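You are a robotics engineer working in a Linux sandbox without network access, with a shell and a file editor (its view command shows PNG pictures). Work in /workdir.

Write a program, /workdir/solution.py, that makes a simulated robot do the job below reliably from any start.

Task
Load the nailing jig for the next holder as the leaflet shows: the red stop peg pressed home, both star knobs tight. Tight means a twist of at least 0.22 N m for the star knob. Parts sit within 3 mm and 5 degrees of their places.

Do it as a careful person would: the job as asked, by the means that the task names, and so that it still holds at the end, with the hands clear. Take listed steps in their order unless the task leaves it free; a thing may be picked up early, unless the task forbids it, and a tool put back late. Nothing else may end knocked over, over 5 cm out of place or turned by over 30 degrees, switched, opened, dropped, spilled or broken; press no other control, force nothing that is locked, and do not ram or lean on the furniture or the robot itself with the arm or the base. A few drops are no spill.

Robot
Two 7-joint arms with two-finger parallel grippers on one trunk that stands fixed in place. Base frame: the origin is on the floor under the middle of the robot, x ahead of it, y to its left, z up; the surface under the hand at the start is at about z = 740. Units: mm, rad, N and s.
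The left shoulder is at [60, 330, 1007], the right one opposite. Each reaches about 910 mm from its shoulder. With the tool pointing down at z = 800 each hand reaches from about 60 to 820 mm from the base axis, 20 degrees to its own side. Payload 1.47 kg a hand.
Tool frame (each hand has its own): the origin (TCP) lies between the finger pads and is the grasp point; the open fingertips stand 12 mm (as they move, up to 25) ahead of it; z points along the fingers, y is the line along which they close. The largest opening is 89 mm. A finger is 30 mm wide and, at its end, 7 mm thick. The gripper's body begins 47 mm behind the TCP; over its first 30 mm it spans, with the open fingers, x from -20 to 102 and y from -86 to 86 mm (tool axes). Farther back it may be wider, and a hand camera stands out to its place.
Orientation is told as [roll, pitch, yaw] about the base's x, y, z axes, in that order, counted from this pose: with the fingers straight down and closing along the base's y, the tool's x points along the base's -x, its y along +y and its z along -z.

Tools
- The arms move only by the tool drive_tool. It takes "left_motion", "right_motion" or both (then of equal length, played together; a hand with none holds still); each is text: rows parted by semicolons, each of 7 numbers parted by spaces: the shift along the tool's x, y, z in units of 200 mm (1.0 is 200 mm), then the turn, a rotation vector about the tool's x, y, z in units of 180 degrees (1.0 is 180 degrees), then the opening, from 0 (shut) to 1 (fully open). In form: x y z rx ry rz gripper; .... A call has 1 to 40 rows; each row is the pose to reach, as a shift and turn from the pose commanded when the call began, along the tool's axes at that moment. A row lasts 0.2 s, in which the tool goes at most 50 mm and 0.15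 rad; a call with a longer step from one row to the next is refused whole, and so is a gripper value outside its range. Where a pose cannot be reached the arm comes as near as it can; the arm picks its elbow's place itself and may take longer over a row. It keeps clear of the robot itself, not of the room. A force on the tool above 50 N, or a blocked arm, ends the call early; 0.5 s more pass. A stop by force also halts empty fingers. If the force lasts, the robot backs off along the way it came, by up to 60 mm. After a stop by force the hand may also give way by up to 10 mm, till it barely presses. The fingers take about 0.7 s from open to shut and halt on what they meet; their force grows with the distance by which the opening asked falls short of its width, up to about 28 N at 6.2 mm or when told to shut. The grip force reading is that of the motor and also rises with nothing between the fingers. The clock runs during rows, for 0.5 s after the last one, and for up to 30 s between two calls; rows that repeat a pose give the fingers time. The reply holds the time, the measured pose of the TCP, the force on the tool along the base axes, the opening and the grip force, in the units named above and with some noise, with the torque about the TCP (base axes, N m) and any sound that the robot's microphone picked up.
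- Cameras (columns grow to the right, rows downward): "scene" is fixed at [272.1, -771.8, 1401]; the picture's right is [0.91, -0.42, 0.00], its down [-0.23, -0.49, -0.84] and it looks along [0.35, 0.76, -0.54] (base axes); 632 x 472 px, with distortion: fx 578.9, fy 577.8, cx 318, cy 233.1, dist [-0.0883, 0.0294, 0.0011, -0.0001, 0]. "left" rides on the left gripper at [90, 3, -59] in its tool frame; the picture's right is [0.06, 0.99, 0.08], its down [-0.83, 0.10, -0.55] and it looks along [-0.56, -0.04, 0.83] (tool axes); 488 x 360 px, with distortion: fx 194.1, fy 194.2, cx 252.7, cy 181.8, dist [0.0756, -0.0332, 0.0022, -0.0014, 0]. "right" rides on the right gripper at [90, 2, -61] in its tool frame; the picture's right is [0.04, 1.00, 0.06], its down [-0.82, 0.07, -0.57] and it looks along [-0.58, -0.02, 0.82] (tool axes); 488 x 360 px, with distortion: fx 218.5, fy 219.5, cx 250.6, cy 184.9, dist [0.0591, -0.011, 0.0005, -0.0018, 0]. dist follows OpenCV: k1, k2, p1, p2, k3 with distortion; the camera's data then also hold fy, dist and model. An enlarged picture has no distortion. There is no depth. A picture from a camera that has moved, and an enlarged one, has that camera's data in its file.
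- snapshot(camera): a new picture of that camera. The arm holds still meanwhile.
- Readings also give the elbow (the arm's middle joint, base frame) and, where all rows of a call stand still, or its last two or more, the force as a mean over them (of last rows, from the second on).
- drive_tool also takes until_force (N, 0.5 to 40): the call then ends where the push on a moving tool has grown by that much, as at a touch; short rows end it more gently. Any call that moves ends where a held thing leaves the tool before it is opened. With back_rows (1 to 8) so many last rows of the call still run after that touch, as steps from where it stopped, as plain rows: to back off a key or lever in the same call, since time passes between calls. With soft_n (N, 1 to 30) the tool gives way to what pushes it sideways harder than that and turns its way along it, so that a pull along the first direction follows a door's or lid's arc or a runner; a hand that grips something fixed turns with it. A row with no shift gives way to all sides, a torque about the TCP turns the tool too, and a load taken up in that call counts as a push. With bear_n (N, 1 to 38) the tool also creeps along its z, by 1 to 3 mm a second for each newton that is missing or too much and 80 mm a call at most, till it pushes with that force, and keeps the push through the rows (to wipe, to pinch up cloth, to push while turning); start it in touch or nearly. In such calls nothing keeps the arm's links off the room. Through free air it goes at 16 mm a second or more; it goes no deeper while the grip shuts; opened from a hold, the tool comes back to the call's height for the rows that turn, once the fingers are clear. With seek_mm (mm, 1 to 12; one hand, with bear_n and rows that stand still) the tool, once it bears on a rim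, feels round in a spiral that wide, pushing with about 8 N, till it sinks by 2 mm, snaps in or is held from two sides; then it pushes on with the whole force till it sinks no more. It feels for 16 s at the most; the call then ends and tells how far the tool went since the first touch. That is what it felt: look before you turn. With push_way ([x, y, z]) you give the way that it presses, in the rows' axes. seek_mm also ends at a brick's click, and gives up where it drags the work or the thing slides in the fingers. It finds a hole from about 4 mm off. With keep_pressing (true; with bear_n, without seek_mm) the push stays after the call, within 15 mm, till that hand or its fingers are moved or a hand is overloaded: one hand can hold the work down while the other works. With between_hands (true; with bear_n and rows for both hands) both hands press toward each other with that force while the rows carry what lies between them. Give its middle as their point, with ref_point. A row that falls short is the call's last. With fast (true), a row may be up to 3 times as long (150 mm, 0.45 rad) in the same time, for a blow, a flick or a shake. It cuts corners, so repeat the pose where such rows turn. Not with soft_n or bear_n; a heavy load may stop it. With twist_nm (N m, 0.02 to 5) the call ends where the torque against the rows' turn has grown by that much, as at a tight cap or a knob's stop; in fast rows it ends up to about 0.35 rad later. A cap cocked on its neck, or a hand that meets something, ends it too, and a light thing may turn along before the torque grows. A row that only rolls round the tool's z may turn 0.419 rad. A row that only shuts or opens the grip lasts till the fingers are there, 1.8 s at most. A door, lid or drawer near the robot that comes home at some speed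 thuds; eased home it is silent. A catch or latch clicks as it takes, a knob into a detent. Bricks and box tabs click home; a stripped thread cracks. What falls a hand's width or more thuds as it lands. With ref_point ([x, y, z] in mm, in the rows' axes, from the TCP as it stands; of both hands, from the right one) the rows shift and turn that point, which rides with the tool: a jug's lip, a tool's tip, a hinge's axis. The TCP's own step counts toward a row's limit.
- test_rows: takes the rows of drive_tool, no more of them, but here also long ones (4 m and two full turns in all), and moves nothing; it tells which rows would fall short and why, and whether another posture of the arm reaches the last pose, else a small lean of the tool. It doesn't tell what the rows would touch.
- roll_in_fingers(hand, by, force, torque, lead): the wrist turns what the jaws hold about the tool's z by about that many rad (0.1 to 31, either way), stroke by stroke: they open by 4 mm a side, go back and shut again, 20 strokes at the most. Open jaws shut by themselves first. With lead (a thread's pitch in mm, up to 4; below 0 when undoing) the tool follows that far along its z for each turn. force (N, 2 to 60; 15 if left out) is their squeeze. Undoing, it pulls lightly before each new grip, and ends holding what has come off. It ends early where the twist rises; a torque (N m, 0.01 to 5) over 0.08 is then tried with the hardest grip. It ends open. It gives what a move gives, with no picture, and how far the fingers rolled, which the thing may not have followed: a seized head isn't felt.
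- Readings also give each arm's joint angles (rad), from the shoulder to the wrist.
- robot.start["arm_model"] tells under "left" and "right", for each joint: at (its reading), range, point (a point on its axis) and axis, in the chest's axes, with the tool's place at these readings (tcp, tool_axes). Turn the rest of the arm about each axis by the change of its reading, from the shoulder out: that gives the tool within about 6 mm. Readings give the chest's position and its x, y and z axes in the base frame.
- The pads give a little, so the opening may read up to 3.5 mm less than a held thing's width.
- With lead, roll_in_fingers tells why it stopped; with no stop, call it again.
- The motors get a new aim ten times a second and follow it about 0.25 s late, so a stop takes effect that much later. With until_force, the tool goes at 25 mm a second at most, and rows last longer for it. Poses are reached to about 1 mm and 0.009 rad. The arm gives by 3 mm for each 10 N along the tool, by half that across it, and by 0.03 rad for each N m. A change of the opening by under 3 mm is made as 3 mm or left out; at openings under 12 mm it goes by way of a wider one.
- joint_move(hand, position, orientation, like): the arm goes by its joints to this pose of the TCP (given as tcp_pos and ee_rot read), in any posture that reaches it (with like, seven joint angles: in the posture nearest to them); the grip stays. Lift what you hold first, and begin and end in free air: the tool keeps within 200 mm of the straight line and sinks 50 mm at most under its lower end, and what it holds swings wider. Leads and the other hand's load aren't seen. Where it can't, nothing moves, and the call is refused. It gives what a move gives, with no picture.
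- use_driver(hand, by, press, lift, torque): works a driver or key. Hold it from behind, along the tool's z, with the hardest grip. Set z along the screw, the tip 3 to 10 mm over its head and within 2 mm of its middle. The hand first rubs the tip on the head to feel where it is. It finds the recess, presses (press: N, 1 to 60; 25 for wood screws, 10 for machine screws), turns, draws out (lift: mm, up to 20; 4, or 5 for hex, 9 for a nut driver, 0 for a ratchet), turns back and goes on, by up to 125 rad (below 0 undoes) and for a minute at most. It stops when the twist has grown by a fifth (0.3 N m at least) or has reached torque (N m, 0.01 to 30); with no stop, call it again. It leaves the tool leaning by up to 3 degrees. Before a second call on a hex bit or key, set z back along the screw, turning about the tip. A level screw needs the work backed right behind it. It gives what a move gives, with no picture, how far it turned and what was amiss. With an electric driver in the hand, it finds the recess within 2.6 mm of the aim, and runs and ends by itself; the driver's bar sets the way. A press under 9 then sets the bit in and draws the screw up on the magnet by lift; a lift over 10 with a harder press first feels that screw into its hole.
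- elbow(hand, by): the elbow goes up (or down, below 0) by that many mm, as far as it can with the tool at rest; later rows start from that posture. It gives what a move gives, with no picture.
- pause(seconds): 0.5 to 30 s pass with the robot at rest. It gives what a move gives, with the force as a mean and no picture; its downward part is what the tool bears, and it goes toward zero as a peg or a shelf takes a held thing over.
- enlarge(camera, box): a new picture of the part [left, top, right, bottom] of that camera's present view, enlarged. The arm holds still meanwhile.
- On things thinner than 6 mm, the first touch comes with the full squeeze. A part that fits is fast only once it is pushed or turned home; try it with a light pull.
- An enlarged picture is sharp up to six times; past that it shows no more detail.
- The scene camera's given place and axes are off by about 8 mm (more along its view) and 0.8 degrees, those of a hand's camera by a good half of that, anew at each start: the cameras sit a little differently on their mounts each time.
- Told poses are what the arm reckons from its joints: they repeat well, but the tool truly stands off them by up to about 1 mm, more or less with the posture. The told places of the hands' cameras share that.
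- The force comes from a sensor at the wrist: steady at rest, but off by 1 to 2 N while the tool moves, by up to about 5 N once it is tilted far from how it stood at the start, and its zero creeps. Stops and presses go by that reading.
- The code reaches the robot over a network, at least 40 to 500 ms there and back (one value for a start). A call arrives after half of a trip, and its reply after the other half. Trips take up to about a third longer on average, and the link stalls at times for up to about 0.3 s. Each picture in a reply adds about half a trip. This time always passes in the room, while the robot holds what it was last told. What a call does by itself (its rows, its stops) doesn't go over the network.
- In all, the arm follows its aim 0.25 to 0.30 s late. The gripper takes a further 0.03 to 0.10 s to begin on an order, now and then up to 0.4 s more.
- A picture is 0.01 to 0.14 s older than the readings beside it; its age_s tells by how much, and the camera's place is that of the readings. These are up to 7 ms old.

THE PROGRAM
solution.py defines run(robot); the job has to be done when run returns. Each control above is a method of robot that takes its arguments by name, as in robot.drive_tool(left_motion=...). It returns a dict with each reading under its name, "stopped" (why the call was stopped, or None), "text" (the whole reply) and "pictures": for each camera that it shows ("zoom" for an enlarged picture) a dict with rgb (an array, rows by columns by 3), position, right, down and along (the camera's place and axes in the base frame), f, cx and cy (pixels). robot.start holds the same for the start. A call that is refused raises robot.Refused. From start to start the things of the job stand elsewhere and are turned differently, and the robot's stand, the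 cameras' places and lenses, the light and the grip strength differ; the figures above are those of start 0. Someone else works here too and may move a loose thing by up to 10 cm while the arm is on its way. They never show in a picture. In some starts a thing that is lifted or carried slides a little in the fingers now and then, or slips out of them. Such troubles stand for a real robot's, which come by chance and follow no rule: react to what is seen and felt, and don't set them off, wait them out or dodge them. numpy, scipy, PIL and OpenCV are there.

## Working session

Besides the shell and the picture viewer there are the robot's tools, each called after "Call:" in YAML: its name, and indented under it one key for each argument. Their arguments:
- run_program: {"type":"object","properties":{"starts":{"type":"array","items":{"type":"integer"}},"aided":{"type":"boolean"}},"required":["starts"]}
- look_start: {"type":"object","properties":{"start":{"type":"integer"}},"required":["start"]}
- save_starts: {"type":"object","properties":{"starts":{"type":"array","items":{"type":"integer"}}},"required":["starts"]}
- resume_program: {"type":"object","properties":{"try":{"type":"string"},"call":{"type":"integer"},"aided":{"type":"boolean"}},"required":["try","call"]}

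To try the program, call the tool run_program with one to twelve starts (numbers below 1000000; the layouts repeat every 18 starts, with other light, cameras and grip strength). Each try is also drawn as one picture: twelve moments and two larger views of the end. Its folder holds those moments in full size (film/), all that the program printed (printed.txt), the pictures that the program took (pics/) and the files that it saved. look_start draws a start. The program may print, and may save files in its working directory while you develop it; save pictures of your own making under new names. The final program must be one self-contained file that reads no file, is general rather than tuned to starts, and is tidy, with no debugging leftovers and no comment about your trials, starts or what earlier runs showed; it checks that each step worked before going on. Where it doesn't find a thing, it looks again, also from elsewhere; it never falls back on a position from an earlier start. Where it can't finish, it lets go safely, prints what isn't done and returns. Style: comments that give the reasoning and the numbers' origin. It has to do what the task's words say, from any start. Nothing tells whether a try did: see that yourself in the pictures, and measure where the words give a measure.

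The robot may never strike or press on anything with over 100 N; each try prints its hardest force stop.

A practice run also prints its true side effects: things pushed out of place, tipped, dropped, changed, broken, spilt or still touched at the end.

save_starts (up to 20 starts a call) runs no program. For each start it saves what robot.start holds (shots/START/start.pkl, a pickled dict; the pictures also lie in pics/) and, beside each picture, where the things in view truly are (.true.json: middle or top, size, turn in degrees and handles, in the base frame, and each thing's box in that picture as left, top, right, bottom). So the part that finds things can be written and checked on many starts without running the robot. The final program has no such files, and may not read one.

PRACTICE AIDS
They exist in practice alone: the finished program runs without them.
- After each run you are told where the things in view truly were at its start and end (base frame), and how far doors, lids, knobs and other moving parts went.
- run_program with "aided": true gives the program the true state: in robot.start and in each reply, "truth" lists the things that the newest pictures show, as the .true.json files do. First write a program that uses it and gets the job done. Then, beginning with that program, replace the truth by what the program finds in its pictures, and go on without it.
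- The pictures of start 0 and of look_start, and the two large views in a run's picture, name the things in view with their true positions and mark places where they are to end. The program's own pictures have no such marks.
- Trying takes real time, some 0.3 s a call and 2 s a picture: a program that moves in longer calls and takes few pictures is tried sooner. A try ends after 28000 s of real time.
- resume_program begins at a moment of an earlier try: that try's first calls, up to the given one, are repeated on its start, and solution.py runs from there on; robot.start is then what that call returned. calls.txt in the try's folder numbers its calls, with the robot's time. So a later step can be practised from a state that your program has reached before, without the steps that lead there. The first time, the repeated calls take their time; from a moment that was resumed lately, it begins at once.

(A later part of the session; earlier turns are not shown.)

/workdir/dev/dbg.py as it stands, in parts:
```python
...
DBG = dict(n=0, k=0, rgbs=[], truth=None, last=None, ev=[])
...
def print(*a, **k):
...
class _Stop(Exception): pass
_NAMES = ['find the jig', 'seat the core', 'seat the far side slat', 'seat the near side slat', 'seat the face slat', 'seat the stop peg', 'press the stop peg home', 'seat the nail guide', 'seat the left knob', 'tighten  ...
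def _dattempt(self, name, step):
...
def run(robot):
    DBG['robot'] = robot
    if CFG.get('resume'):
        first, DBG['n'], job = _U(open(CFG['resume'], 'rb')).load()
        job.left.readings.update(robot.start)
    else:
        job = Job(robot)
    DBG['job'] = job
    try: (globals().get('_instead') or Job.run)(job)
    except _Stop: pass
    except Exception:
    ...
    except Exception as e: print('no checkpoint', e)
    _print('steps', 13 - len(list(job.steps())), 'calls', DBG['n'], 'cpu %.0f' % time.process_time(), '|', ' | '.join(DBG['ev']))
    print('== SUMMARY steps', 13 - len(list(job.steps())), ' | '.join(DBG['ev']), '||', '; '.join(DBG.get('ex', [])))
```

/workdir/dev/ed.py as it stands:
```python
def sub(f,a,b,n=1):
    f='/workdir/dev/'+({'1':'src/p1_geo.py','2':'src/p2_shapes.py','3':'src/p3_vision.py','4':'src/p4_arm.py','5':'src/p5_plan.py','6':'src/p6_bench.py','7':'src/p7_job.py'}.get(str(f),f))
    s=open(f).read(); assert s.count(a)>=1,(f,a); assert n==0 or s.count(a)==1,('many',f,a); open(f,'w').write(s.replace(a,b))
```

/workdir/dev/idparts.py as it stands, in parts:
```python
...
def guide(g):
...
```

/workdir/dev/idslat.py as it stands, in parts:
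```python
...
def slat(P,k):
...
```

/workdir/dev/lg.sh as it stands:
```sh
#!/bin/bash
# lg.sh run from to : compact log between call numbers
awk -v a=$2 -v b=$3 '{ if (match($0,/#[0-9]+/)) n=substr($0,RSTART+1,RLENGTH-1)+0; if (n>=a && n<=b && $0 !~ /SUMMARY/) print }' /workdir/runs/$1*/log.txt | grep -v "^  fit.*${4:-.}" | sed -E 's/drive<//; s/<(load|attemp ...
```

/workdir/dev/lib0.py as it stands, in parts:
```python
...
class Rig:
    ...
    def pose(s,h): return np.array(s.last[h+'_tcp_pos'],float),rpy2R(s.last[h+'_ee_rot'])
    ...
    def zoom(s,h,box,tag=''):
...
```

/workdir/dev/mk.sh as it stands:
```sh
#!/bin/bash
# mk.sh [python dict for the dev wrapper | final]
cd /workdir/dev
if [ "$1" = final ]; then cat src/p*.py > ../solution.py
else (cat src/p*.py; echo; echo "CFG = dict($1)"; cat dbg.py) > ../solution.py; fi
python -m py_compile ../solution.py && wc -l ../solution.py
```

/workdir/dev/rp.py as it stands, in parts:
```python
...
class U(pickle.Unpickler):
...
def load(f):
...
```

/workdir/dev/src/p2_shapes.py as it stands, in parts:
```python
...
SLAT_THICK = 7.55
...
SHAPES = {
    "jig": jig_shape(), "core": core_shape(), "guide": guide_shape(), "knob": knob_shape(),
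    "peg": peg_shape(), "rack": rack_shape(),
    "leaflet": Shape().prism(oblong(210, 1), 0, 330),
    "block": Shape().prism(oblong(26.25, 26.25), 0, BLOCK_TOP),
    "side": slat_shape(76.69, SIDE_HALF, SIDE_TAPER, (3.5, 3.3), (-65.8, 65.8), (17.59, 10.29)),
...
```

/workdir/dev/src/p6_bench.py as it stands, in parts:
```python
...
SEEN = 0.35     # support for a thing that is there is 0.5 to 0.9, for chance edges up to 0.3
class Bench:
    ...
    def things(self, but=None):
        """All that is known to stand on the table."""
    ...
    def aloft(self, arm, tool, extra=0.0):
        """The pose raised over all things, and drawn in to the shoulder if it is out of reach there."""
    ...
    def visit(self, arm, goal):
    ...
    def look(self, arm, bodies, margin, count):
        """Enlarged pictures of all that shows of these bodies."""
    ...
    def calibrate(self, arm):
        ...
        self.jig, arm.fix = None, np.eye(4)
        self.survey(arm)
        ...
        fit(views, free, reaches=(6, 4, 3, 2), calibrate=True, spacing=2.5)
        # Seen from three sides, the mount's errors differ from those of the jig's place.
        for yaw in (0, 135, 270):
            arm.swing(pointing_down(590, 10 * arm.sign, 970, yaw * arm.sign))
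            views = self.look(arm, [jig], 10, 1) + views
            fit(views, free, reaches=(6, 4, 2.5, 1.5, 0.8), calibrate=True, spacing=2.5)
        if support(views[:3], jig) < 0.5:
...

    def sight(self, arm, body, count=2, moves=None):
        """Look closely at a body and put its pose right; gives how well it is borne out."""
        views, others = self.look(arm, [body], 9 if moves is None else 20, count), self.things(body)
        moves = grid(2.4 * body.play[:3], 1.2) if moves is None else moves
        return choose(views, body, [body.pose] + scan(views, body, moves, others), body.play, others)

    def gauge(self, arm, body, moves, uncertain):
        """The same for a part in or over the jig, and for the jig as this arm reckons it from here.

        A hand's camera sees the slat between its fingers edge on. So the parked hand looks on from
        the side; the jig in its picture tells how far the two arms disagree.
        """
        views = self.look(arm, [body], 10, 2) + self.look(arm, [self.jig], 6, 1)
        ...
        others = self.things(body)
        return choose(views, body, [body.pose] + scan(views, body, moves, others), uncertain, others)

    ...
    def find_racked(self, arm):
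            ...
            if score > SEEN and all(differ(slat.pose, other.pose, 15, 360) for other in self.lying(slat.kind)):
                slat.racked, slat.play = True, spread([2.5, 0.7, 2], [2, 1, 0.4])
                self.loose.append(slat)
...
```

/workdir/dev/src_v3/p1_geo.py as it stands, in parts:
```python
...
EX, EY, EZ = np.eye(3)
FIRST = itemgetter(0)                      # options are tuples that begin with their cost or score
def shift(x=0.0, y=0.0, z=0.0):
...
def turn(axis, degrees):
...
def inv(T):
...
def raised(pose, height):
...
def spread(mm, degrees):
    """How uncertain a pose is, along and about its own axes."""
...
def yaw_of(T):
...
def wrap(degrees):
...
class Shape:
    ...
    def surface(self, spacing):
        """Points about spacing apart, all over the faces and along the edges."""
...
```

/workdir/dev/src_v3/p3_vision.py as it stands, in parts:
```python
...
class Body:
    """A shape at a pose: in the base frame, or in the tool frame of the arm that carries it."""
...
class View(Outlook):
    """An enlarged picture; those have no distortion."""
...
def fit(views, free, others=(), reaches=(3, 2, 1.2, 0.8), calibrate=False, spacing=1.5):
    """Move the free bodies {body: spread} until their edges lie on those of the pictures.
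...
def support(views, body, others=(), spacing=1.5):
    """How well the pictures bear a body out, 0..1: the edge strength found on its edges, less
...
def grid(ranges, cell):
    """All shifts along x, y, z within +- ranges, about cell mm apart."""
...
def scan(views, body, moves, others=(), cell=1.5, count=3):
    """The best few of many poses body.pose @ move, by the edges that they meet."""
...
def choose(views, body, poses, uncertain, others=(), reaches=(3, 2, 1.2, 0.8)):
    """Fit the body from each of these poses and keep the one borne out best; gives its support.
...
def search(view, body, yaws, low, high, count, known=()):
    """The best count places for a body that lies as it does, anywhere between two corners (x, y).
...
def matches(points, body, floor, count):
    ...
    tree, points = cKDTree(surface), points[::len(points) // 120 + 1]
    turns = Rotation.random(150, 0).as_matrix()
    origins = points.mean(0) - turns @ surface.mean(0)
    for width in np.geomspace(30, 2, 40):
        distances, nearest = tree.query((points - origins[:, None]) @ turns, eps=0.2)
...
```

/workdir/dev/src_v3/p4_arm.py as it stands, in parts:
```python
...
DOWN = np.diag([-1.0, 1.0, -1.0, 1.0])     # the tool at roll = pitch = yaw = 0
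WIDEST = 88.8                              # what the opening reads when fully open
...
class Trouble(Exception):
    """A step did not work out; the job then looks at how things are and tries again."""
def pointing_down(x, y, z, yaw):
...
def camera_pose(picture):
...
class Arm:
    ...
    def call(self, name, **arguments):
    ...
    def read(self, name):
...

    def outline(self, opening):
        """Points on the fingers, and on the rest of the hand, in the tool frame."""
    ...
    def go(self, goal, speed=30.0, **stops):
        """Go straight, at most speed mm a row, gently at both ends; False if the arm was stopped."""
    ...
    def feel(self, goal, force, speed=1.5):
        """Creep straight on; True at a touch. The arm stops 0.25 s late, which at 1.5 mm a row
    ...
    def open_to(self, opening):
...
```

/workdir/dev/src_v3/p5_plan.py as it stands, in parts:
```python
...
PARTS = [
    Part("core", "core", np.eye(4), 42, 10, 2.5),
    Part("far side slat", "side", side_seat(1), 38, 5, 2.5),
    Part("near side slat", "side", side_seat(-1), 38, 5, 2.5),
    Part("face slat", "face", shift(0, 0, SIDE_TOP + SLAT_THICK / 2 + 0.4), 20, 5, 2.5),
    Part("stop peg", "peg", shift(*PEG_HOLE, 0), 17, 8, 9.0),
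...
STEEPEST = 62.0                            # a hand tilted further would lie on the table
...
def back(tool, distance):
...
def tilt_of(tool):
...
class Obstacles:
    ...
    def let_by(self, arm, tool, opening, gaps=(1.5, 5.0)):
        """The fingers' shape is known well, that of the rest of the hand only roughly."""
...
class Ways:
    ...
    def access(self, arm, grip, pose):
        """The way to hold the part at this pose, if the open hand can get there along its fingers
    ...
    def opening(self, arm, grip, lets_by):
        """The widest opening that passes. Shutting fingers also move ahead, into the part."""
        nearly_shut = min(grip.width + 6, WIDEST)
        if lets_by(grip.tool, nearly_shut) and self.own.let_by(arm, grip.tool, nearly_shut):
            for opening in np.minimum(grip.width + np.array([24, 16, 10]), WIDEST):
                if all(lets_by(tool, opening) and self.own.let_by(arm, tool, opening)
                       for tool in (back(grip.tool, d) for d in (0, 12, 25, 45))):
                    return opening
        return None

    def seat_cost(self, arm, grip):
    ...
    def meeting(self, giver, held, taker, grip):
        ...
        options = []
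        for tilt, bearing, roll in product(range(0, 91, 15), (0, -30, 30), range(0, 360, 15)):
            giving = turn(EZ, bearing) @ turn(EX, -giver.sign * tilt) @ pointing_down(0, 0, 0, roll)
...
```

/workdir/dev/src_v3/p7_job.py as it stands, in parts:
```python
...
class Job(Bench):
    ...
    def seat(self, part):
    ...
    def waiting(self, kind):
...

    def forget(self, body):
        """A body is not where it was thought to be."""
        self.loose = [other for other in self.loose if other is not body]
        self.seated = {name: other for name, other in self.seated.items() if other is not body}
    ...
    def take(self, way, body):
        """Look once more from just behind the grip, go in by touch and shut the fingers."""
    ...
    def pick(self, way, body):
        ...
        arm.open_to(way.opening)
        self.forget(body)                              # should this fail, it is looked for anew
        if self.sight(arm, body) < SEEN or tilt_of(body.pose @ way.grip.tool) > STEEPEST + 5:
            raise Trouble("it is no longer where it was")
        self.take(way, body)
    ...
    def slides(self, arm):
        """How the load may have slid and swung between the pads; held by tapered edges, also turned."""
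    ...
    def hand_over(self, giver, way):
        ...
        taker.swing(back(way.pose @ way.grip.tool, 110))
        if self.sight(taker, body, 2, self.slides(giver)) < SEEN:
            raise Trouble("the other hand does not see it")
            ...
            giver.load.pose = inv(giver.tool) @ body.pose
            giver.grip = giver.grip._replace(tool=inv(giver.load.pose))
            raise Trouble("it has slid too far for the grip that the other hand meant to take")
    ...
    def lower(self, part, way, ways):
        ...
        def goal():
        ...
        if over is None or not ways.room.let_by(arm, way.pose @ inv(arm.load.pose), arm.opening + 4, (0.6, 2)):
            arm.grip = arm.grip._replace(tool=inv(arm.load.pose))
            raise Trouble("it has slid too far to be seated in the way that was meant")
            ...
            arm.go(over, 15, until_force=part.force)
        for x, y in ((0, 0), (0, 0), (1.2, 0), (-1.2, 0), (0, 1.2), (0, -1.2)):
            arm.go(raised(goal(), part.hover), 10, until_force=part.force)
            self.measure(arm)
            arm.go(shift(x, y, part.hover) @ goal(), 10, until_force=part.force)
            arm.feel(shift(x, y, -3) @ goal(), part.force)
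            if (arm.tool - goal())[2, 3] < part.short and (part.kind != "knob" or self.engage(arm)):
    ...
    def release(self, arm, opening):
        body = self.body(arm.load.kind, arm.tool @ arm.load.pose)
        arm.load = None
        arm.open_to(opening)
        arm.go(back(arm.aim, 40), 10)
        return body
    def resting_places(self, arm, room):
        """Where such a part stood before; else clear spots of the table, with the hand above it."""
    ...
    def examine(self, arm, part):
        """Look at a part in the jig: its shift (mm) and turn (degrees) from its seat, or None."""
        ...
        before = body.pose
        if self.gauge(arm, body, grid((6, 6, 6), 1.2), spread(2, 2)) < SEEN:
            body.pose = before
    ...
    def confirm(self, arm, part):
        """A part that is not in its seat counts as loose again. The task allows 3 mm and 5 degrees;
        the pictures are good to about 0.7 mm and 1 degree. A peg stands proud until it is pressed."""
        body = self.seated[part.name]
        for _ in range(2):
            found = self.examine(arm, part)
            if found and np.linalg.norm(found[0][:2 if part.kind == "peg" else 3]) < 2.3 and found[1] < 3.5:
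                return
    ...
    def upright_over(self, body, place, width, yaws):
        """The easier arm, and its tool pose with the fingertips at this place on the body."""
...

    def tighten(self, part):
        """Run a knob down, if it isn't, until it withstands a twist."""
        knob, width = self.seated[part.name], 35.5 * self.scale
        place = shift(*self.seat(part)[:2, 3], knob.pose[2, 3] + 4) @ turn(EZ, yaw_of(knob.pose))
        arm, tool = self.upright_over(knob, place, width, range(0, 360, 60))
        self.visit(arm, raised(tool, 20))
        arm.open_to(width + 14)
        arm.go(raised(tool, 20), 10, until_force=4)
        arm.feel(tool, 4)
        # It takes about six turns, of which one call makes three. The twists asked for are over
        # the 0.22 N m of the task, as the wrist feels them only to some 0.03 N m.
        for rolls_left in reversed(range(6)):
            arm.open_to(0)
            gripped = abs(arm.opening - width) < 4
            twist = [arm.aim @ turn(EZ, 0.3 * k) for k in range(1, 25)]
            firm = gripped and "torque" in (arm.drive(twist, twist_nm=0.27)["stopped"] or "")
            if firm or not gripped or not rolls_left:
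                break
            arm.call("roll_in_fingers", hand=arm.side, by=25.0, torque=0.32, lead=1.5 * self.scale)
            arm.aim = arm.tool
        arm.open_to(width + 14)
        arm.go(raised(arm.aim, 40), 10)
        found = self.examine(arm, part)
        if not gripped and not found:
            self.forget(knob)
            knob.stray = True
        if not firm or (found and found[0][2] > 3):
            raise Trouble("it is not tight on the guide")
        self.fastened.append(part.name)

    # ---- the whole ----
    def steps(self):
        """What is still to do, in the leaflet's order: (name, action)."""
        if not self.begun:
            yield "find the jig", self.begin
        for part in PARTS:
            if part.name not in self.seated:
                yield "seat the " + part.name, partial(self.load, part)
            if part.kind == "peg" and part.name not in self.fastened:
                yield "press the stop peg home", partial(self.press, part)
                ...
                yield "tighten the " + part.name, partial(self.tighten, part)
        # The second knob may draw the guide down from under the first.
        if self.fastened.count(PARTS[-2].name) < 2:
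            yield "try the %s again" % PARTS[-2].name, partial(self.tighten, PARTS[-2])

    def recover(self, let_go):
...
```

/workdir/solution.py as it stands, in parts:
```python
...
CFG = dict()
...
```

```bash
cd /workdir/dev && ls /workdir/runs/019_start19/ck*; cat > x_torque.py <<'E'
def probe(job, part, top):
    knob, width = job.seated[part.name], 35.5 * job.scale
    arm = job.left if 'left' in part.name else job.right
    job.visit(arm, pointing_down(*job.seat(part)[:2,3], knob.pose[2,3]+60, -45))
    job.examine(arm, part)
    place = shift(*job.seat(part)[:2, 3], knob.pose[2, 3] + 4) @ turn(EZ, yaw_of(knob.pose))
    arm, tool = job.upright_over(knob, place, width, range(0, 360, 60))
    job.visit(arm, raised(tool, 20)); arm.open_to(width + 14); arm.go(raised(tool, 20), 10); arm.feel(tool, 4); arm.open_to(0)
    y0 = yaw_of(arm.tool); out = []
    for k in range(25):
        r = arm.call('drive_tool', **{arm.side + '_motion': ';'.join(['0 0 0 0 0 %f 0' % (1 / 180)] * 3)})
        M = arm.read('moment')[2]; out.append('%.1f:%.2f' % (wrap(y0 - yaw_of(arm.tool)), M) + ('CRACK' if 'crack' in r['text'] else ''))
        if M > top: break
    print('PROBE t%.0f' % r['time'], part.name, ' '.join(out))
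    arm.aim = arm.tool; arm.open_to(width + 14); arm.go(raised(arm.aim, 40), 10)
def _instead(job):
    L, R = PARTS[-2:]
    probe(job, R, .3)
    for _ in range(5): job.left.call('pause', seconds=30)
    probe(job, R, .3); probe(job, L, .3); probe(job, R, .3); probe(job, L, .45); probe(job, R, .45); probe(job, L, .45)
    for _ in range(5): job.left.call('pause', seconds=30)
    probe(job, L, .45); probe(job, R, .45)
E
./mk.sh "resume='/workdir/runs/019_start19/ckE_389.pkl', extra=open('/workdir/dev/x_torque.py').read()"; tail -2 /workdir/runs/019_start19/calls.txt | cut -c1-200
```

```text
/workdir/runs/019_start19/ck0_2.pkl
/workdir/runs/019_start19/ck10_327.pkl
/workdir/runs/019_start19/ck11_355.pkl
/workdir/runs/019_start19/ck12_372.pkl
/workdir/runs/019_start19/ck1_42.pkl
/workdir/runs/019_start19/ck2_74.pkl
/workdir/runs/019_start19/ck3_107.pkl
/workdir/runs/019_start19/ck4_138.pkl
/workdir/runs/019_start19/ck5_192.pkl
/workdir/runs/019_start19/ck6_224.pkl
/workdir/runs/019_start19/ck7_249.pkl
/workdir/runs/019_start19/ck8_280.pkl
/workdir/runs/019_start19/ck9_309.pkl
/workdir/runs/019_start19/ckE_389.pkl
1978 ../solution.py
385 892.4 s enlarge
386 897.3 s joint_move
```

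Call:
resume_program:
  try: "019_start19"
  call: 389

```text
refused: call: 1 to 386 in that try
```

```bash
cd /workdir/dev && ./lg.sh 019_start19 380 389; head -5 /workdir/runs/019_start19/calls.txt; grep -c RAISED /workdir/runs/019_start19/log.txt
```

```text
 #380 t884 l tighten<run [669.9 98.2 873.4] yaw -95.9 tilt 0.1 F [-0.2 0.3 -0.2] op 50.4 {'by': 25.0, 'torque': 0.32, 'lead': np.float64(1.422620824689851)} fingers rolled: 0.017 | strokes: 2 | stopped: the twi
 #381 t886 l open_to<tighten [670. 98.2 873.4] yaw -96.0 tilt 0.1 F [0.7 -0.1 -0.2] op 33.3 
 #382 t888 l tighten [670. 98.2 873.3] yaw -96.5 tilt 0.1 F [1.9 -0.2 -0.2] op 33.3 {'twist_nm': 0.27} r4 the torque grew by the amount asked; the commanded pose is now the measured one
 #383 t889 l open_to<tighten [670.2 98.5 873.2] yaw -96.5 tilt 0.1 F [-0.2 0.5 -0.1] op 47.1 
 #384 t891 l go<tighten [669.8 98.5 913.2] yaw -96.5 tilt 0.1 F [0. 0.2 -0.4] op 47.1 
 see #388 examine knob 0.78 at [670.3 98.7 843.2] yaw 97.7 moved [-0.49 -0.6 -0.3] [-0.25 0.41 -3.33] 
 EXAMINE #388 left knob (array([0.07, 0.01, 0.13]), '0.5')
 #389 t897 l swing<travel<park [449.2 250.3 1070.5] yaw -44.7 tilt 27.9 F [0.1 0.2 -0.4] op 47.1 
The jig is loaded.
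1 0.1 s snapshot
2 0.4 s snapshot
3 6.7 s joint_move
4 8.5 s joint_move
5 8.7 s enlarge
3
```

Call:
resume_program:
  try: "019_start19"
  call: 386

```text
start 19: the program ran to its end; ended at 1674 s after 309 calls; force stops 0; side effects: none; picture: runs/020_start19/film.png
truly, at the start (base frame, mm): side slat middle [597.0, 304.0, 772.0], turned -70.0 degrees; side slat middle [638.0, 318.0, 772.0], turned 110.0 degrees; tapered core middle [535.0, -209.0, 769.0], turned -56.0 degrees; face slat middle [556.0, 289.0, 789.0], turned 110.0 degrees; nail guide middle [708.0, -209.0, 755.0], turned -99.0 degrees; stop peg middle [509.0, 168.0, 796.0], turned -156.0 degrees; star knob middle [491.0, -23.0, 750.0], turned -94.0 degrees; star knob middle [506.0, -111.0, 750.0], turned -90.0 degrees; peg block middle [509.0, 168.0, 752.0], turned -61.0 degrees; slat stand middle [597.0, 303.0, 753.0], turned -70.0 degrees
truly, at the end (base frame, mm): side slat middle [636.0, 30.0, 798.0], turned -84.0 degrees; side slat middle [707.0, 31.0, 798.0], turned -94.0 degrees; tapered core middle [671.0, 30.0, 787.0], turned -89.0 degrees; face slat middle [672.0, 31.0, 833.0], turned -89.0 degrees; nail guide middle [672.0, 30.0, 850.0], turned -89.0 degrees; stop peg middle [612.0, 28.0, 792.0], turned -98.0 degrees; star knob middle [670.0, 99.0, 851.0], turned -70.0 degrees; star knob middle [673.0, -40.0, 851.0], turned -78.0 degrees; leaflet middle [952.0, 6.0, 878.0], turned -103.0 degrees; peg block middle [509.0, 168.0, 752.0], turned -61.0 degrees; slat stand middle [597.0, 303.0, 753.0], turned -71.0 degrees
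steps 13 calls 698 cpu 23 |
```

```bash
cd /workdir/dev && grep PROBE /workdir/runs/020_start19/log.txt
```

```text
PROBE t936 right knob 0.7:0.27 1.6:0.28 2.6:0.14 3.6:0.18 4.7:0.15 5.8:0.21 6.7:0.18 7.8:0.09 8.8:0.11 9.8:0.11 10.8:0.10 11.9:0.06 13.1:-0.03 14.0:-0.04 14.8:0.07 15.6:0.18 16.5:0.22 17.7:0.39
PROBE t1132 right knob 0.7:0.13 1.5:0.16 2.5:0.10 3.9:0.22 4.8:0.15 5.7:0.21 6.6:0.17 7.7:0.12 8.6:0.17 9.7:0.14 10.8:-0.06 12.0:-0.01 13.1:0.06 13.6:0.16 14.6:0.09 15.5:0.28 16.4:0.26 17.5:0.32
PROBE t1182 left knob 0.3:0.12 1.3:0.22 2.4:0.27 3.4:0.14 4.5:0.19 5.4:0.15 6.6:0.15 7.5:0.08 8.4:0.08 9.8:0.10 11.0:0.02 11.6:-0.07 12.7:-0.01 13.6:0.12 14.3:0.18 15.5:0.31
PROBE t1233 right knob 0.2:0.15 1.5:0.22 2.4:0.16 3.2:0.21 4.5:0.19 5.3:0.21 6.4:0.13 7.5:0.14 8.4:0.16 9.6:0.09 10.4:0.14 11.5:0.03 12.5:0.19 13.4:0.10 14.2:0.26 15.6:0.25 16.3:0.19 17.2:0.29 18.3:0.35
PROBE t1293 left knob 0.6:0.19 1.7:0.18 2.5:0.15 3.6:0.15 4.6:0.21 5.6:0.19 6.7:0.13 7.5:0.17 8.9:0.11 10.0:0.01 11.1:0.00 11.9:0.06 12.9:0.08 13.7:0.08 14.6:0.23 15.6:0.27 16.6:0.26 17.3:0.32 18.4:0.32 19.7:0.26 20.2:0.35 21.2:0.26 22.2:0.45 23.2:0.36 24.2:0.33
PROBE t1352 right knob 0.7:0.26 1.4:0.20 2.5:0.14 3.8:0.14 4.8:0.14 5.6:0.09 6.9:0.19 7.8:0.16 8.8:0.03 9.9:0.03 10.8:0.08 11.9:0.00 13.0:-0.05 13.8:0.18 14.7:0.12 15.5:0.31 16.6:0.25 17.4:0.24 18.5:0.33 19.3:0.37 20.3:0.32 21.4:0.39 22.5:0.29 23.5:0.42 24.2:0.40
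PROBE t1412 left knob 0.7:0.12 1.6:0.16 2.8:0.19 3.8:0.13 4.8:0.15 5.7:0.15 6.7:0.14 7.8:0.06 8.9:-0.03 10.0:-0.09 11.0:0.09 11.8:0.17 12.6:0.29 13.5:0.32 14.7:0.33 15.4:0.30 16.5:0.38 17.5:0.33 18.5:0.38 19.6:0.30 20.5:0.19 21.4:0.42 22.5:0.36 23.5:0.30 24.6:0.32
PROBE t1612 left knob 0.7:0.27 1.5:0.26 2.9:0.24 3.8:0.24 4.6:0.22 5.7:0.10 6.6:0.21 7.8:0.19 8.8:0.12 9.7:0.08 11.2:-0.04 12.0:0.03 13.0:0.01 13.7:0.12 14.5:0.33 15.6:0.28 16.4:0.31 17.6:0.30 18.4:0.49
PROBE t1670 right knob 0.7:0.22 1.5:0.12 2.6:0.13 3.5:0.13 4.6:0.14 5.5:0.17 6.8:0.12 7.8:0.04 8.7:0.09 9.8:-0.01 10.9:0.00 11.7:0.16 12.6:0.15 13.5:0.28 14.4:0.30 15.6:0.29 16.3:0.28 17.4:0.31 18.2:0.35 19.3:0.30 20.3:0.39 21.4:0.30 22.4:0.41 23.5:0.32 24.1:0.32
```

```bash
cd /workdir/dev && cat off.py | head -40; ls /workdir/runs/019_start14/pics | head -50 | tr '\n' ' '; cat /workdir/runs/019_start14/pics/007_zoom.json | tr -d ' \n' | cut -c1-600
```

```text
# offline helpers: rebuild Views from saved shots
import pickle,time,json,sys
exec(''.join(open('/workdir/dev/src/'+f).read() for f in('p1_geo.py','p2_shapes.py','p3_vision.py','p4_arm.py')))
from util import mont
np.set_printoptions(precision=2,suppress=True,linewidth=170)
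class FA:
    def __init__(s,side): s.side=side; s.fix=np.eye(4); s.mount=None
def load(path):
    S=pickle.load(open(path,'rb')); arms={h:FA(h) for h in('left','right')}; out=[]
    for d in S:
        for h,a in arms.items(): a.tool=d['tools'][h]; a.opening=d['openings'][h]
        a=arms[d['hand']]
        if a.mount is None: a.mount=inv(a.tool)@camera_pose(d); a.lens=d
        v=View(a,list(arms.values()),d); v.tag=d['tag']; out.append(v)
    return arms,out
def draw(v,bodies,sc=1,others=()):
    im=cv2.resize((255*(v.rgb/255)**.8).astype(np.uint8),None,fx=sc,fy=sc,interpolation=cv2.INTER_CUBIC)
    for b in bodies:
        _,q,uv,t=v.visible(b,[*bodies,*others],2.)
        for p in (uv+.5)*sc-.5: cv2.circle(im,(int(p[0]*16),int(p[1]*16)),8,(0,255,255),-1,cv2.LINE_AA,4)
    return im
def truth(i):
    T={}
    for c in ('scene','left','right'):
        for t in json.load(open(f'/workdir/shots/{i}/pics/000_{c}.true.json'))['things']: T[(t['name'],)+tuple(t['centre'])]=t
    return list(T.values())
000_left.json 000_left.png 000_right.json 000_right.png 000_scene.json 000_scene.png 001_left.json 001_left.png 002_right.json 002_right.png 006_zoom.json 006_zoom.png 007_zoom.json 007_zoom.png 008_zoom.json 008_zoom.png 010_zoom.json 010_zoom.png 013_zoom.json 013_zoom.png 015_zoom.json 015_zoom.png 021_zoom.json 021_zoom.png 022_zoom.json 022_zoom.png 023_zoom.json 023_zoom.png 025_zoom.json 025_zoom.png 028_zoom.json 028_zoom.png 030_zoom.json 030_zoom.png 035_zoom.json 035_zoom.png 036_zoom.json 036_zoom.png 037_zoom.json 037_zoom.png 039_zoom.json 039_zoom.png 042_zoom.json 042_zoom.png 044_zoom.json 044_zoom.png 047_zoom.json 047_zoom.png 048_zoom.json 048_zoom.png {"position":[411.6,197.0,1125.5],"right":[-0.0034,1.0,-0.0053],"down":[0.8913,0.0055,0.4534],"along":[0.4534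,-0.0032,-0.8913],"f":857.1,"cx":-163.2,"cy":-205.2,"age_s":0.108}
```

```bash
cd /workdir/dev && cat > cal_test.py <<'E'
from rp import *
import json
from PIL import Image
def pic(f):
    d=json.load(open(f)); d['rgb']=np.array(Image.open(f[:-4]+'png').convert('RGB')); return d
for run in sorted(glob.glob('/workdir/runs/019*')):
    k,n,job=U(open(sorted(glob.glob(run+'/ck1_*'))[0],'rb')).load()
    Z=sorted(glob.glob(run+'/pics/*zoom.json'))[:6]; arm=job.left; true=job.jig
    def V(i):
        p=pic(Z[i]); T=camera_pose(p)@inv(arm.mount)
        arm.readings['left_tcp_pos']=T[:3,3]; arm.readings['left_ee_rot']=Rotation.from_matrix((T@DOWN)[:3,:3]).as_euler('xyz')
        return View(arm,job.arms,p)
    arm.fix=np.eye(4); own=[V(0),V(1)]
    fingers = own[1].fingers = own[0].fingers
    moves = arm.mount @ grid((15, 15, 24), (1, 1, 3)) @ inv(arm.mount)
    choose(own, fingers, scan(own, fingers, moves, cell=1.2), spread(3, 0.5), (), (2.5, 1.5, 1.0, 0.7))
    fix0 = inv(arm.mount) @ inv(fingers.pose) @ arm.mount; fingers.pose=np.eye(4)
    out=[]
    for dz in (-18,-10,10,18):
        arm.fix=fix0; v0=V(2)
        found = [(score, pose, scale) for scale in (0.9,0.93, 0.97, 1.01,1.05)[1:4]
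                 for score, pose in search(v0, Body(SHAPES["jig"], shift(0, 0, true.pose[2,3]+dz), scale), np.arange(-120, -59, 2.0), (540, -180), (780, 180), 1)]
        _,p0,s0=max(found,key=FIRST)
        for R in ((6,4,2.5,1.5,.8),(16,12,9,6,4,2.5,1.5,.8)):
            arm.fix=fix0; views=[V(2)]+own
            for v in own: v.slack=np.eye(4)
            jig=Body(SHAPES['jig'],p0,s0); free = {jig: spread(10, [0.2, 0.2, 2])}
            fit(views, free, reaches=(6, 4, 3, 2), calibrate=True, spacing=2.5)
            for i in (3,4,5):
                views=[V(i)]+views; fit(views, free, reaches=R, calibrate=True, spacing=2.5)
            out.append('%.2f'%support(views[:3],jig))
        out.append('|')
    print(run[-8:],true.pose[2,3].round(1),round(true.scale,3),*out,flush=True)
E
time OMP_NUM_THREADS=1 python cal_test.py
```

```text
9_start0 756.3 1.005 0.19 0.82 | 0.82 0.82 | 0.82 0.82 | 0.26 0.82 |
_start13 763.2 1.017 0.14 0.78 | 0.78 0.78 | 0.78 0.78 | 0.78 0.78 |
_start14 767.8 0.948 0.23 0.80 | 0.23 0.80 | 0.80 0.80 | 0.41 0.80 |
_start15 766.2 0.922 0.22 0.78 | 0.78 0.78 | 0.78 0.78 | 0.78 0.78 |
_start16 759.8 0.935 0.25 0.83 | 0.16 0.83 | 0.83 0.83 | 0.41 0.83 |
_start17 756.3 0.995 0.24 0.80 | 0.80 0.80 | 0.80 0.80 | 0.18 0.80 |
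_start19 760.2 0.948 0.22 0.84 | 0.84 0.84 | 0.14 0.84 | 0.24 0.84 |
9_start5 757.6 0.959 0.21 0.80 | 0.80 0.80 | 0.80 0.80 | 0.80 0.80 |
real	1m23.060s
user	1m21.530s
sys	0m0.985s
```

```bash
cd /workdir/dev && cat > e.py <<'E'
from ed import sub
# calibration
sub(6,'''        # Seen from three sides, the mount's errors differ from those of the jig's place.
''','''        # Seen from three sides, the mount's errors differ from those of the jig's place. One view
        # left its height and scale open by some 15 mm.
''')
sub(6,'reaches=(6, 4, 2.5, 1.5, 0.8), calibrate=True','reaches=(16, 12, 9, 6, 4, 2.5, 1.5, 0.8), calibrate=True')
# matches
sub(3,'''    turns = Rotation.random(150, 0).as_matrix()
    origins = points.mean(0) - turns @ surface.mean(0)
    for width in np.geomspace(30, 2, 40):''','''    turns = Rotation.random(200, 0).as_matrix()
    origins = points.mean(0) - turns @ surface.mean(0)
    # The points were seen from above: they tell where its top is, not its middle.
    origins[:, 2] = np.percentile(points[:, 2], 97) - (turns[:, 2] @ surface[::11].T).max(1)
    for width in np.geomspace(15, 1.5, 50):''')
# sight from the side
sub(6,'''    def sight(self, arm, body, count=2, moves=None):
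        """Look closely at a body and put its pose right; gives how well it is borne out."""
        views, others = self.look(arm, [body], 9 if moves is None else 20, count), self.things(body)
        moves = grid(2.4 * body.play[:3], 1.2) if moves is None else moves
        return choose(views, body, [body.pose] + scan(views, body, moves, others), body.play, others)

    def gauge(self, arm, body, moves, uncertain):
        """The same for a part in or over the jig, and for the jig as this arm reckons it from here.

        A hand's camera sees the slat between its fingers edge on. So the parked hand looks on from
        the side; the jig in its picture tells how far the two arms disagree.
        """''','''    def sight(self, arm, body, count=2, moves=None, aside=()):
        """Look closely at a body and put its pose right; gives how well it is borne out."""
        views, others = [*self.look(arm, [body], 9 if moves is None else 20, count), *aside], self.things(body)
        moves = grid(2.4 * body.play[:3], 1.2) if moves is None else moves
        return choose(views, body, [body.pose] + scan(views, body, moves, others), body.play, others)

    def size_up(self, way, body, free_side, moves=None):
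        """The same for a part that the hand is about to take. A slat that is to go between the fingers
        shows edge on, which hides how far off it is; so the hand first looks from a step aside."""
        arm, here = way.arm, way.arm.aim
        if way.grip.width > 2 * SLAT_THICK:
            return self.sight(arm, body, 2, moves)
        arm.go(self.aloft(arm, here @ shift(0, np.copysign(80, here[:3, 1] @ free_side))), until_force=8)
        aside = self.look(arm, [body], 20, 1)
        arm.go(here)
        score = self.sight(arm, body, 2, moves, aside)
        body.play = spread([2, 0.5, 2], [2, 1, 0.3])
        return score

    def gauge(self, arm, body, moves, uncertain, also=()):
        """The same for a part in or over the jig, and for the jig as this arm reckons it from here.

        The parked hand looks on from the side; the jig in its picture tells how far the two arms
        disagree.
        """''')
sub(6,'return choose(views, body, [body.pose] + scan(views, body, moves, others), uncertain, others)','return choose(views, body, [body.pose, *also, *scan(views, body, moves, others)], uncertain, others)')
sub(6,'slat.racked, slat.play = True, spread([2.5, 0.7, 2], [2, 1, 0.4])','slat.racked = True')
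sub(7,'''        if self.sight(arm, body) < SEEN or tilt_of(body.pose @ way.grip.tool) > STEEPEST + 5:''','''        if self.size_up(way, body, -EX) < SEEN or tilt_of(body.pose @ way.grip.tool) > STEEPEST + 5:''')
sub(7,'''        if self.sight(taker, body, 2, self.slides(giver)) < SEEN:''','''        if self.size_up(way, body, 3 * giver.tool[:3, 2] - EX + EZ, self.slides(giver)) < SEEN:''')
sub(7,'grid((6, 6, 6), 1.2), spread(2, 2)) < SEEN','grid((6, 6, 6), 1.2), spread(2, 2), [self.seat(part)]) < SEEN')
sub(5,'product(range(0, 91, 15), (0, -30, 30)','product(range(0, 90, 11), (0, -30, 30)')
# guide
sub(7,'''        for x, y in ((0, 0), (0, 0), (1.2, 0), (-1.2, 0), (0, 1.2), (0, -1.2)):
''','''        # The guide's holes have play enough for its edge to catch on a pin: it slants away from them.
        slant = shift(*-1.2 * self.jig.pose[:3, 1] * (part.kind == "guide"))
        for x, y in ((0, 0), (0, 0), (1.2, 0), (-1.2, 0), (0, 1.2), (0, -1.2)):
''')
sub(7,'arm.feel(shift(x, y, -3) @ goal(), part.force)','arm.feel(shift(x, y, -3) @ slant @ goal(), part.force)')
sub(7,'''        the pictures are good to about 0.7 mm and 1 degree. A peg stands proud until it is pressed."""
        body = self.seated[part.name]
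        for _ in range(2):
            found = self.examine(arm, part)
            if found and np.linalg.norm(found[0][:2 if part.kind == "peg" else 3]) < 2.3 and found[1] < 3.5:''','''        the pictures are good to about 0.7 mm and 0.5 degrees. A peg stands proud until it is pressed;
        a guide that is not flat would squeeze the face slat aside."""
        body, most = self.seated[part.name], 1.3 if part.kind == "guide" else 3.5
        for _ in range(2):
            found = self.examine(arm, part)
            if found and np.linalg.norm(found[0][:2 if part.kind == "peg" else 3]) < 2.3 and found[1] < most:''')
# tighten
s=open('src/p7_job.py').read()
a=s.index('    def tighten(self, part):'); b=s.index('    # ---- the whole ----')
s=s[:a]+'''    def tighten(self, part):
        """Turn a knob until the wrist feels the twist, and see that it is down on the guide."""
        knob, width = self.seated[part.name], 35.5 * self.scale
        place = shift(*self.seat(part)[:2, 3], knob.pose[2, 3] + 4) @ turn(EZ, yaw_of(knob.pose))
        arm, tool = self.upright_over(knob, place, width, range(0, 360, 60))
        self.visit(arm, raised(tool, 20))
        arm.open_to(width + 14)
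        arm.go(raised(tool, 20), 10, until_force=4)
        arm.feel(tool, 4)
        arm.open_to(0)
        gripped, firm, rolled = abs(arm.opening - width) < 4, False, 0.0
        # It takes about six turns, of which one call makes three. The twist asked for is well over
        # the 0.22 N m of the task, as the wrist feels it only to some 0.05 N m.
        for _ in range(5 if gripped else 0):
            reply = arm.call("roll_in_fingers", hand=arm.side, by=25.0, torque=0.33, lead=1.5 * self.scale)
            arm.aim = arm.tool
            firm, rolled = "torque asked for" in reply["text"], rolled + reply["fingers rolled"]
            if firm:
                break
        arm.open_to(width + 14)
        arm.go(raised(arm.aim, 40), 10)
        found = self.examine(arm, part)
        if not gripped and not found:
            self.forget(knob)
            knob.stray = True
        # Half a radian may be the fingers settling on the lobes. More than that may have drawn the
        # guide down from under the other knob, whose second try then counts no longer.
        if rolled > 0.6:
            self.fastened = list(dict.fromkeys(self.fastened))
        if not firm or (found and found[0][2] > 3):
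            raise Trouble("it is not tight on the guide")
        self.fastened.append(part.name)

'''+s[b:]
open('src/p7_job.py','w').write(s)
sub(7,'''        # The second knob may draw the guide down from under the first.
        if self.fastened.count(PARTS[-2].name) < 2:
            yield "try the %s again" % PARTS[-2].name, partial(self.tighten, PARTS[-2])
''','''        for part in PARTS:
            if part.kind == "knob" and self.fastened.count(part.name) < 2:
                yield "try the %s again" % part.name, partial(self.tighten, part)
''')
sub('dbg.py',"'try the left knob again']","'try the left knob again', 'try the right knob again']")
sub('dbg.py',"13 - len","14 - len",0)
E
python e.py; grep -n "def put_down" -A16 src/p7_job.py
```

```text
174:    def put_down(self, arm):
175-        """Set the load down by touch, outside the jig."""
176-        ways = self.ways(self.waiting(arm.load.kind)[0])
177-        places = (ways.access(arm, arm.grip, pose) for pose in self.resting_places(arm, ways.room))
178-        way = next(filter(None, places), None)
179-        if way is None:
180-            raise Trouble("there is no room to put it down")
181-        goal = way.pose @ arm.grip.tool
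182-        self.visit(arm, goal)
183-        if arm.go(raised(goal, 40), until_force=4):
184-            arm.feel(raised(goal, -10), 4)
185-        self.loose.append(self.release(arm, way.opening))
186-
187-    def examine(self, arm, part):
188-        """Look at a part in the jig: its shift (mm) and turn (degrees) from its seat, or None."""
189-        body = self.seated[part.name]
190-        before = body.pose
```

```bash
cd /workdir/dev && cat > e.py <<'E'
from ed import sub
sub(7,'''        """Set the load down by touch, outside the jig."""
        ways = self.ways(self.waiting(arm.load.kind)[0])
        places = (ways.access(arm, arm.grip, pose) for pose in self.resting_places(arm, ways.room))
''','''        """Set the load down by touch, outside the jig. It may settle, so it is then looked for anew."""
        ways, arm.grip = self.ways(self.waiting(arm.load.kind)[0]), arm.true_grip()
        places = (ways.access(arm, arm.grip, pose) for pose in self.resting_places(arm, ways.room))
''')
sub(7,'''        self.loose.append(self.release(arm, way.opening))

    def examine''','''        self.forget(self.release(arm, way.opening), stray=True)

    def examine''')
sub(7,'''    def forget(self, body):
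        """A body is not where it was thought to be."""
''','''    def forget(self, body, stray=False):
        """A body is not where it was thought to be."""
        body.stray = body.stray or stray
''')
sub(7,'''        self.forget(body)
        body.stray = True
''','''        self.forget(body, stray=True)
''')
sub(7,'''            self.forget(knob)
            knob.stray = True
''','''            self.forget(knob, stray=True)
''')
sub(7,'''                body = self.body(arm.load.kind, arm.tool @ arm.load.pose)
                arm.load, body.stray, self.shaken = None, True, True
                self.forget(body)
''','''                self.forget(self.body(arm.load.kind, arm.tool @ arm.load.pose), stray=True)
                arm.load, self.shaken = None, True
''')
sub(7,'giver.grip = giver.grip._replace(tool=inv(giver.load.pose))','giver.grip = giver.true_grip()')
sub(7,'arm.grip = arm.grip._replace(tool=inv(arm.load.pose))','arm.grip = arm.true_grip()')
sub(4,'''    def outline(self, opening):''','''    def true_grip(self):
        """The grip as the load now sits in it, rather than as it was meant."""
        return self.grip._replace(tool=inv(self.load.pose))

    def outline(self, opening):''')
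sub(5,'''        nearly_shut = min(grip.width + 6, WIDEST)
        if lets_by(grip.tool, nearly_shut) and self.own.let_by(arm, grip.tool, nearly_shut):
            for opening in np.minimum(grip.width + np.array([24, 16, 10]), WIDEST):
                if all(lets_by(tool, opening) and self.own.let_by(arm, tool, opening)
                       for tool in (back(grip.tool, d) for d in (0, 12, 25, 45))):
                    return opening
        return None
''','''        def passes(tool, opening):
            return lets_by(tool, opening) and (holds_it or self.own.let_by(arm, tool, opening))
        holds_it = arm.load and grip is arm.grip
        if passes(grip.tool, min(grip.width + 6, WIDEST)):
            for opening in np.minimum(grip.width + np.array([24, 16, 10]), WIDEST):
                if all(passes(back(grip.tool, distance), opening) for distance in (0, 12, 25, 45)):
                    return opening
        return None
''')
E
python e.py
cat > x_drop.py <<'E'
_pick = Job.pick; _done = set()
def _dpick(self, way, body):
    arm = _pick(self, way, body)
    key = DBG['step']
    if key not in _done and key in CFG.get('drop', range(20)):
        _done.add(key)
        if CFG.get('H'): arm.go(raised(arm.aim, CFG['H']))
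        load, arm.load = arm.load, None
        arm.open_to(arm.opening + 4); arm.load = load
        DBG['ev'].append('DROP %s' % body.kind)
        arm.open_to(0)
    return arm
Job.pick = _dpick
E
./mk.sh "extra=open('/workdir/dev/x_drop.py').read()"
```

```text
2003 ../solution.py
```

Call:
run_program:
  starts: [13,16,1,2]

```text
start 13: the program ran to its end; ended at 1769 s after 793 calls; force stops 0; side effects: none; picture: runs/021_start13/film.png
truly, at the start (base frame, mm): side slat middle [644.0, 223.0, 777.0], turned -68.0 degrees; side slat middle [688.0, 240.0, 777.0], turned 112.0 degrees; tapered core middle [469.0, -276.0, 774.0], turned -111.0 degrees; face slat middle [602.0, 206.0, 795.0], turned 112.0 degrees; nail guide middle [671.0, -345.0, 759.0], turned -98.0 degrees; stop peg middle [508.0, 59.0, 803.0], turned -37.0 degrees; star knob middle [502.0, -56.0, 753.0], turned -105.0 degrees; star knob middle [467.0, -168.0, 753.0], turned -108.0 degrees; peg block middle [508.0, 59.0, 756.0], turned -96.0 degrees; slat stand middle [645.0, 223.0, 757.0], turned -68.0 degrees
truly, at the end (base frame, mm): side slat middle [702.0, -72.0, 814.0], turned -101.0 degrees; side slat middle [624.0, -65.0, 805.0], turned -92.0 degrees; tapered core middle [663.0, -68.0, 793.0], turned -96.0 degrees; face slat middle [663.0, -68.0, 842.0], turned -96.0 degrees; nail guide middle [663.0, -69.0, 861.0], turned -97.0 degrees; stop peg middle [599.0, -62.0, 799.0], turned -37.0 degrees; star knob middle [671.0, 5.0, 861.0], turned -31.0 degrees; star knob middle [655.0, -142.0, 861.0], turned -107.0 degrees; slat stand middle [642.0, 222.0, 757.0], turned -69.0 degrees; peg block middle [509.0, 60.0, 756.0], turned -96.0 degrees
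steps 14 calls 793 cpu 226 | #50 Could not seat the core: it is no longer where it was. | DROP core | #69 SLIP at [ 456. -339.  854.] | #69 Could not seat the core: it has slipped out of the fingers. | DROP side | #158 SLIP at [646. 222. 852.] | #158 Could not seat the far side slat: it has slipped out of the fingers. | DROP side | #254 SLIP at [686. 244. 852.] | #254 Could not seat the near side slat: it has slipped out of the fingers. | DROP face | #339 Could not seat the face slat: the other hand does not see it. | #347 Could not seat the face slat: the other hand does not see it. | DROP peg | #483 SLIP at [509.  60. 891.] | #483 Could not seat the stop peg: it has slipped out of the fingers. | DROP guide | #572 SLIP at [ 671. -345.  819.] | #572 Could not seat the nail guide: it has slipped out of the fingers. | DROP knob | #634 SLIP at [502. -56. 814.] | #634 Could not seat the left knob: it has slipped out of the fingers. | DROP knob | #707 SLIP at [ 467. -168.  813.] | #707 Could not seat the right knob: it has slipped out of the fingers. | #793 The jig is loaded.

start 16: the program ran to its end; ended at 322 s after 212 calls; force stops 0; side effects: none; picture: runs/021_start16/film.png
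truly, at the start (base frame, mm): side slat middle [701.0, 253.0, 771.0], turned -118.0 degrees; side slat middle [663.0, 273.0, 771.0], turned -118.0 degrees; tapered core middle [577.0, -196.0, 769.0], turned -90.0 degrees; face slat middle [738.0, 232.0, 788.0], turned -118.0 degrees; nail guide middle [743.0, -204.0, 755.0], turned -88.0 degrees; stop peg middle [552.0, 140.0, 795.0], turned 79.0 degrees; star knob middle [533.0, 3.0, 750.0], turned -93.0 degrees; star knob middle [507.0, -108.0, 750.0], turned -124.0 degrees; peg block middle [552.0, 140.0, 752.0], turned -49.0 degrees
truly, at the end (base frame, mm): side slat middle [698.0, 253.0, 771.0], turned -118.0 degrees; side slat middle [722.0, 7.0, 797.0], turned -94.0 degrees; tapered core middle [687.0, 7.0, 786.0], turned -89.0 degrees; face slat middle [736.0, 233.0, 788.0], turned -118.0 degrees; nail guide middle [743.0, -204.0, 755.0], turned -88.0 degrees; stop peg middle [552.0, 140.0, 795.0], turned 79.0 degrees; star knob middle [533.0, 3.0, 750.0], turned -93.0 degrees; star knob middle [507.0, -108.0, 750.0], turned -124.0 degrees; peg block middle [552.0, 140.0, 752.0], turned -49.0 degrees; slat stand middle [699.0, 253.0, 753.0], turned -118.0 degrees
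steps 3 calls 212 cpu 45 | DROP core | #56 SLIP at [ 579. -198.  849.] | #56 Could not seat the core: it has slipped out of the fingers. | DROP side | #138 Could not seat the far side slat: it is not in the fingers as it was. | DROP side | #175 SLIP at [698. 246. 849.] | #175 Could not seat the near side slat: it has slipped out of the fingers. | #201 Could not seat the near side slat: no hand can get at it. | #203 Could not seat the near side slat: a pose is out of the left arm's reach. | #205 Could not seat the near side slat: a pose is out of the left arm's reach. | #207 Could not seat the near side slat: a pose is out of the left arm's reach. | #209 Could not seat the near side slat: a pose is out of the left arm's reach. | #212 Not done: seat the near side slat; seat the face slat; seat the stop peg; press the stop peg home; seat the na

start 1: the program ran to its end; ended at 384 s after 208 calls; force stops 0; side effects: none; picture: runs/021_start1/film.png
truly, at the start (base frame, mm): side slat middle [597.0, 304.0, 772.0], turned -70.0 degrees; side slat middle [638.0, 318.0, 772.0], turned 110.0 degrees; tapered core middle [535.0, -209.0, 769.0], turned -56.0 degrees; face slat middle [556.0, 289.0, 789.0], turned 110.0 degrees; nail guide middle [708.0, -209.0, 755.0], turned -99.0 degrees; stop peg middle [509.0, 168.0, 796.0], turned -156.0 degrees; star knob middle [491.0, -23.0, 750.0], turned -94.0 degrees; star knob middle [506.0, -111.0, 750.0], turned -90.0 degrees; peg block middle [509.0, 168.0, 752.0], turned -61.0 degrees
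truly, at the end (base frame, mm): side slat middle [595.0, 304.0, 772.0], turned -70.0 degrees; side slat middle [665.0, 331.0, 761.0], turned 110.0 degrees; tapered core middle [672.0, 29.0, 787.0], turned -89.0 degrees; face slat middle [555.0, 289.0, 789.0], turned 110.0 degrees; nail guide middle [708.0, -209.0, 755.0], turned -99.0 degrees; stop peg middle [509.0, 168.0, 796.0], turned -156.0 degrees; star knob middle [491.0, -23.0, 750.0], turned -94.0 degrees; star knob middle [506.0, -111.0, 750.0], turned -90.0 degrees; peg block middle [509.0, 168.0, 752.0], turned -61.0 degrees; slat stand middle [595.0, 303.0, 753.0], turned -70.0 degrees
steps 2 calls 208 cpu 74 | DROP core | #56 SLIP at [ 537. -210.  849.] | #56 Could not seat the core: it has slipped out of the fingers. | DROP side | #122 SLIP at [636. 322. 845.] | #122 Could not seat the far side slat: it has slipped out of the fingers. | #144 Could not seat the far side slat: no hand can get at it. | #160 Could not seat the far side slat: no hand can get at it. | #175 Could not seat the far side slat: no hand can get at it. | #190 Could not seat the far side slat: no hand can get at it. | #205 Could not seat the far side slat: no hand can get at it. | #208 Not done: seat the far side slat; seat the near side slat; seat the face slat; seat the stop peg; press the st

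start 2: the program ran to its end; ended at 483 s after 335 calls; force stops 0; side effects: none; picture: runs/021_start2/film.png
truly, at the start (base frame, mm): side slat middle [583.0, 296.0, 774.0], turned -87.0 degrees; side slat middle [539.0, 294.0, 774.0], turned -87.0 degrees; tapered core middle [518.0, -234.0, 771.0], turned -81.0 degrees; face slat middle [628.0, 297.0, 791.0], turned -87.0 degrees; nail guide middle [727.0, -285.0, 756.0], turned -84.0 degrees; stop peg middle [482.0, 123.0, 799.0], turned -17.0 degrees; star knob middle [482.0, -19.0, 751.0], turned -91.0 degrees; star knob middle [604.0, -230.0, 751.0], turned -105.0 degrees; peg block middle [482.0, 123.0, 753.0], turned -126.0 degrees; slat stand middle [583.0, 295.0, 754.0], turned -87.0 degrees
truly, at the end (base frame, mm): side slat middle [562.0, 295.0, 770.0], turned -78.0 degrees; side slat middle [695.0, 11.0, 801.0], turned -94.0 degrees; tapered core middle [657.0, 10.0, 789.0], turned -89.0 degrees; face slat middle [624.0, 297.0, 791.0], turned -86.0 degrees; nail guide middle [727.0, -285.0, 756.0], turned -84.0 degrees; stop peg middle [482.0, 123.0, 799.0], turned -17.0 degrees; star knob middle [482.0, -19.0, 751.0], turned -91.0 degrees; star knob middle [604.0, -230.0, 751.0], turned -105.0 degrees; peg block middle [482.0, 123.0, 753.0], turned -126.0 degrees; slat stand middle [579.0, 295.0, 754.0], turned -86.0 degrees
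steps 3 calls 335 cpu 70 | DROP core | #56 SLIP at [ 519. -234.  851.] | #56 Could not seat the core: it has slipped out of the fingers. | DROP side | #121 SLIP at [540. 288. 849.] | #121 Could not seat the far side slat: it has slipped out of the fingers. | DROP side | #195 SLIP at [580. 290. 854.] | #195 Could not seat the near side slat: it has slipped out of the fingers. | #220 Could not seat the near side slat: the far side slat is not in its seat. | #257 Could not seat the near side slat: no hand can get at it. | #272 Could not seat the near side slat: no hand can get at it. | #287 Could not seat the near side slat: no hand can get at it. | #302 Could not seat the near side slat: no hand can get at it. | #317 Could not seat the near side slat: no hand can get at it. | #332 Could not seat the near side slat: no hand can get at it. | #335 Not done: seat the near side slat; seat the face slat; seat the stop peg; press the stop peg home; seat the na
```

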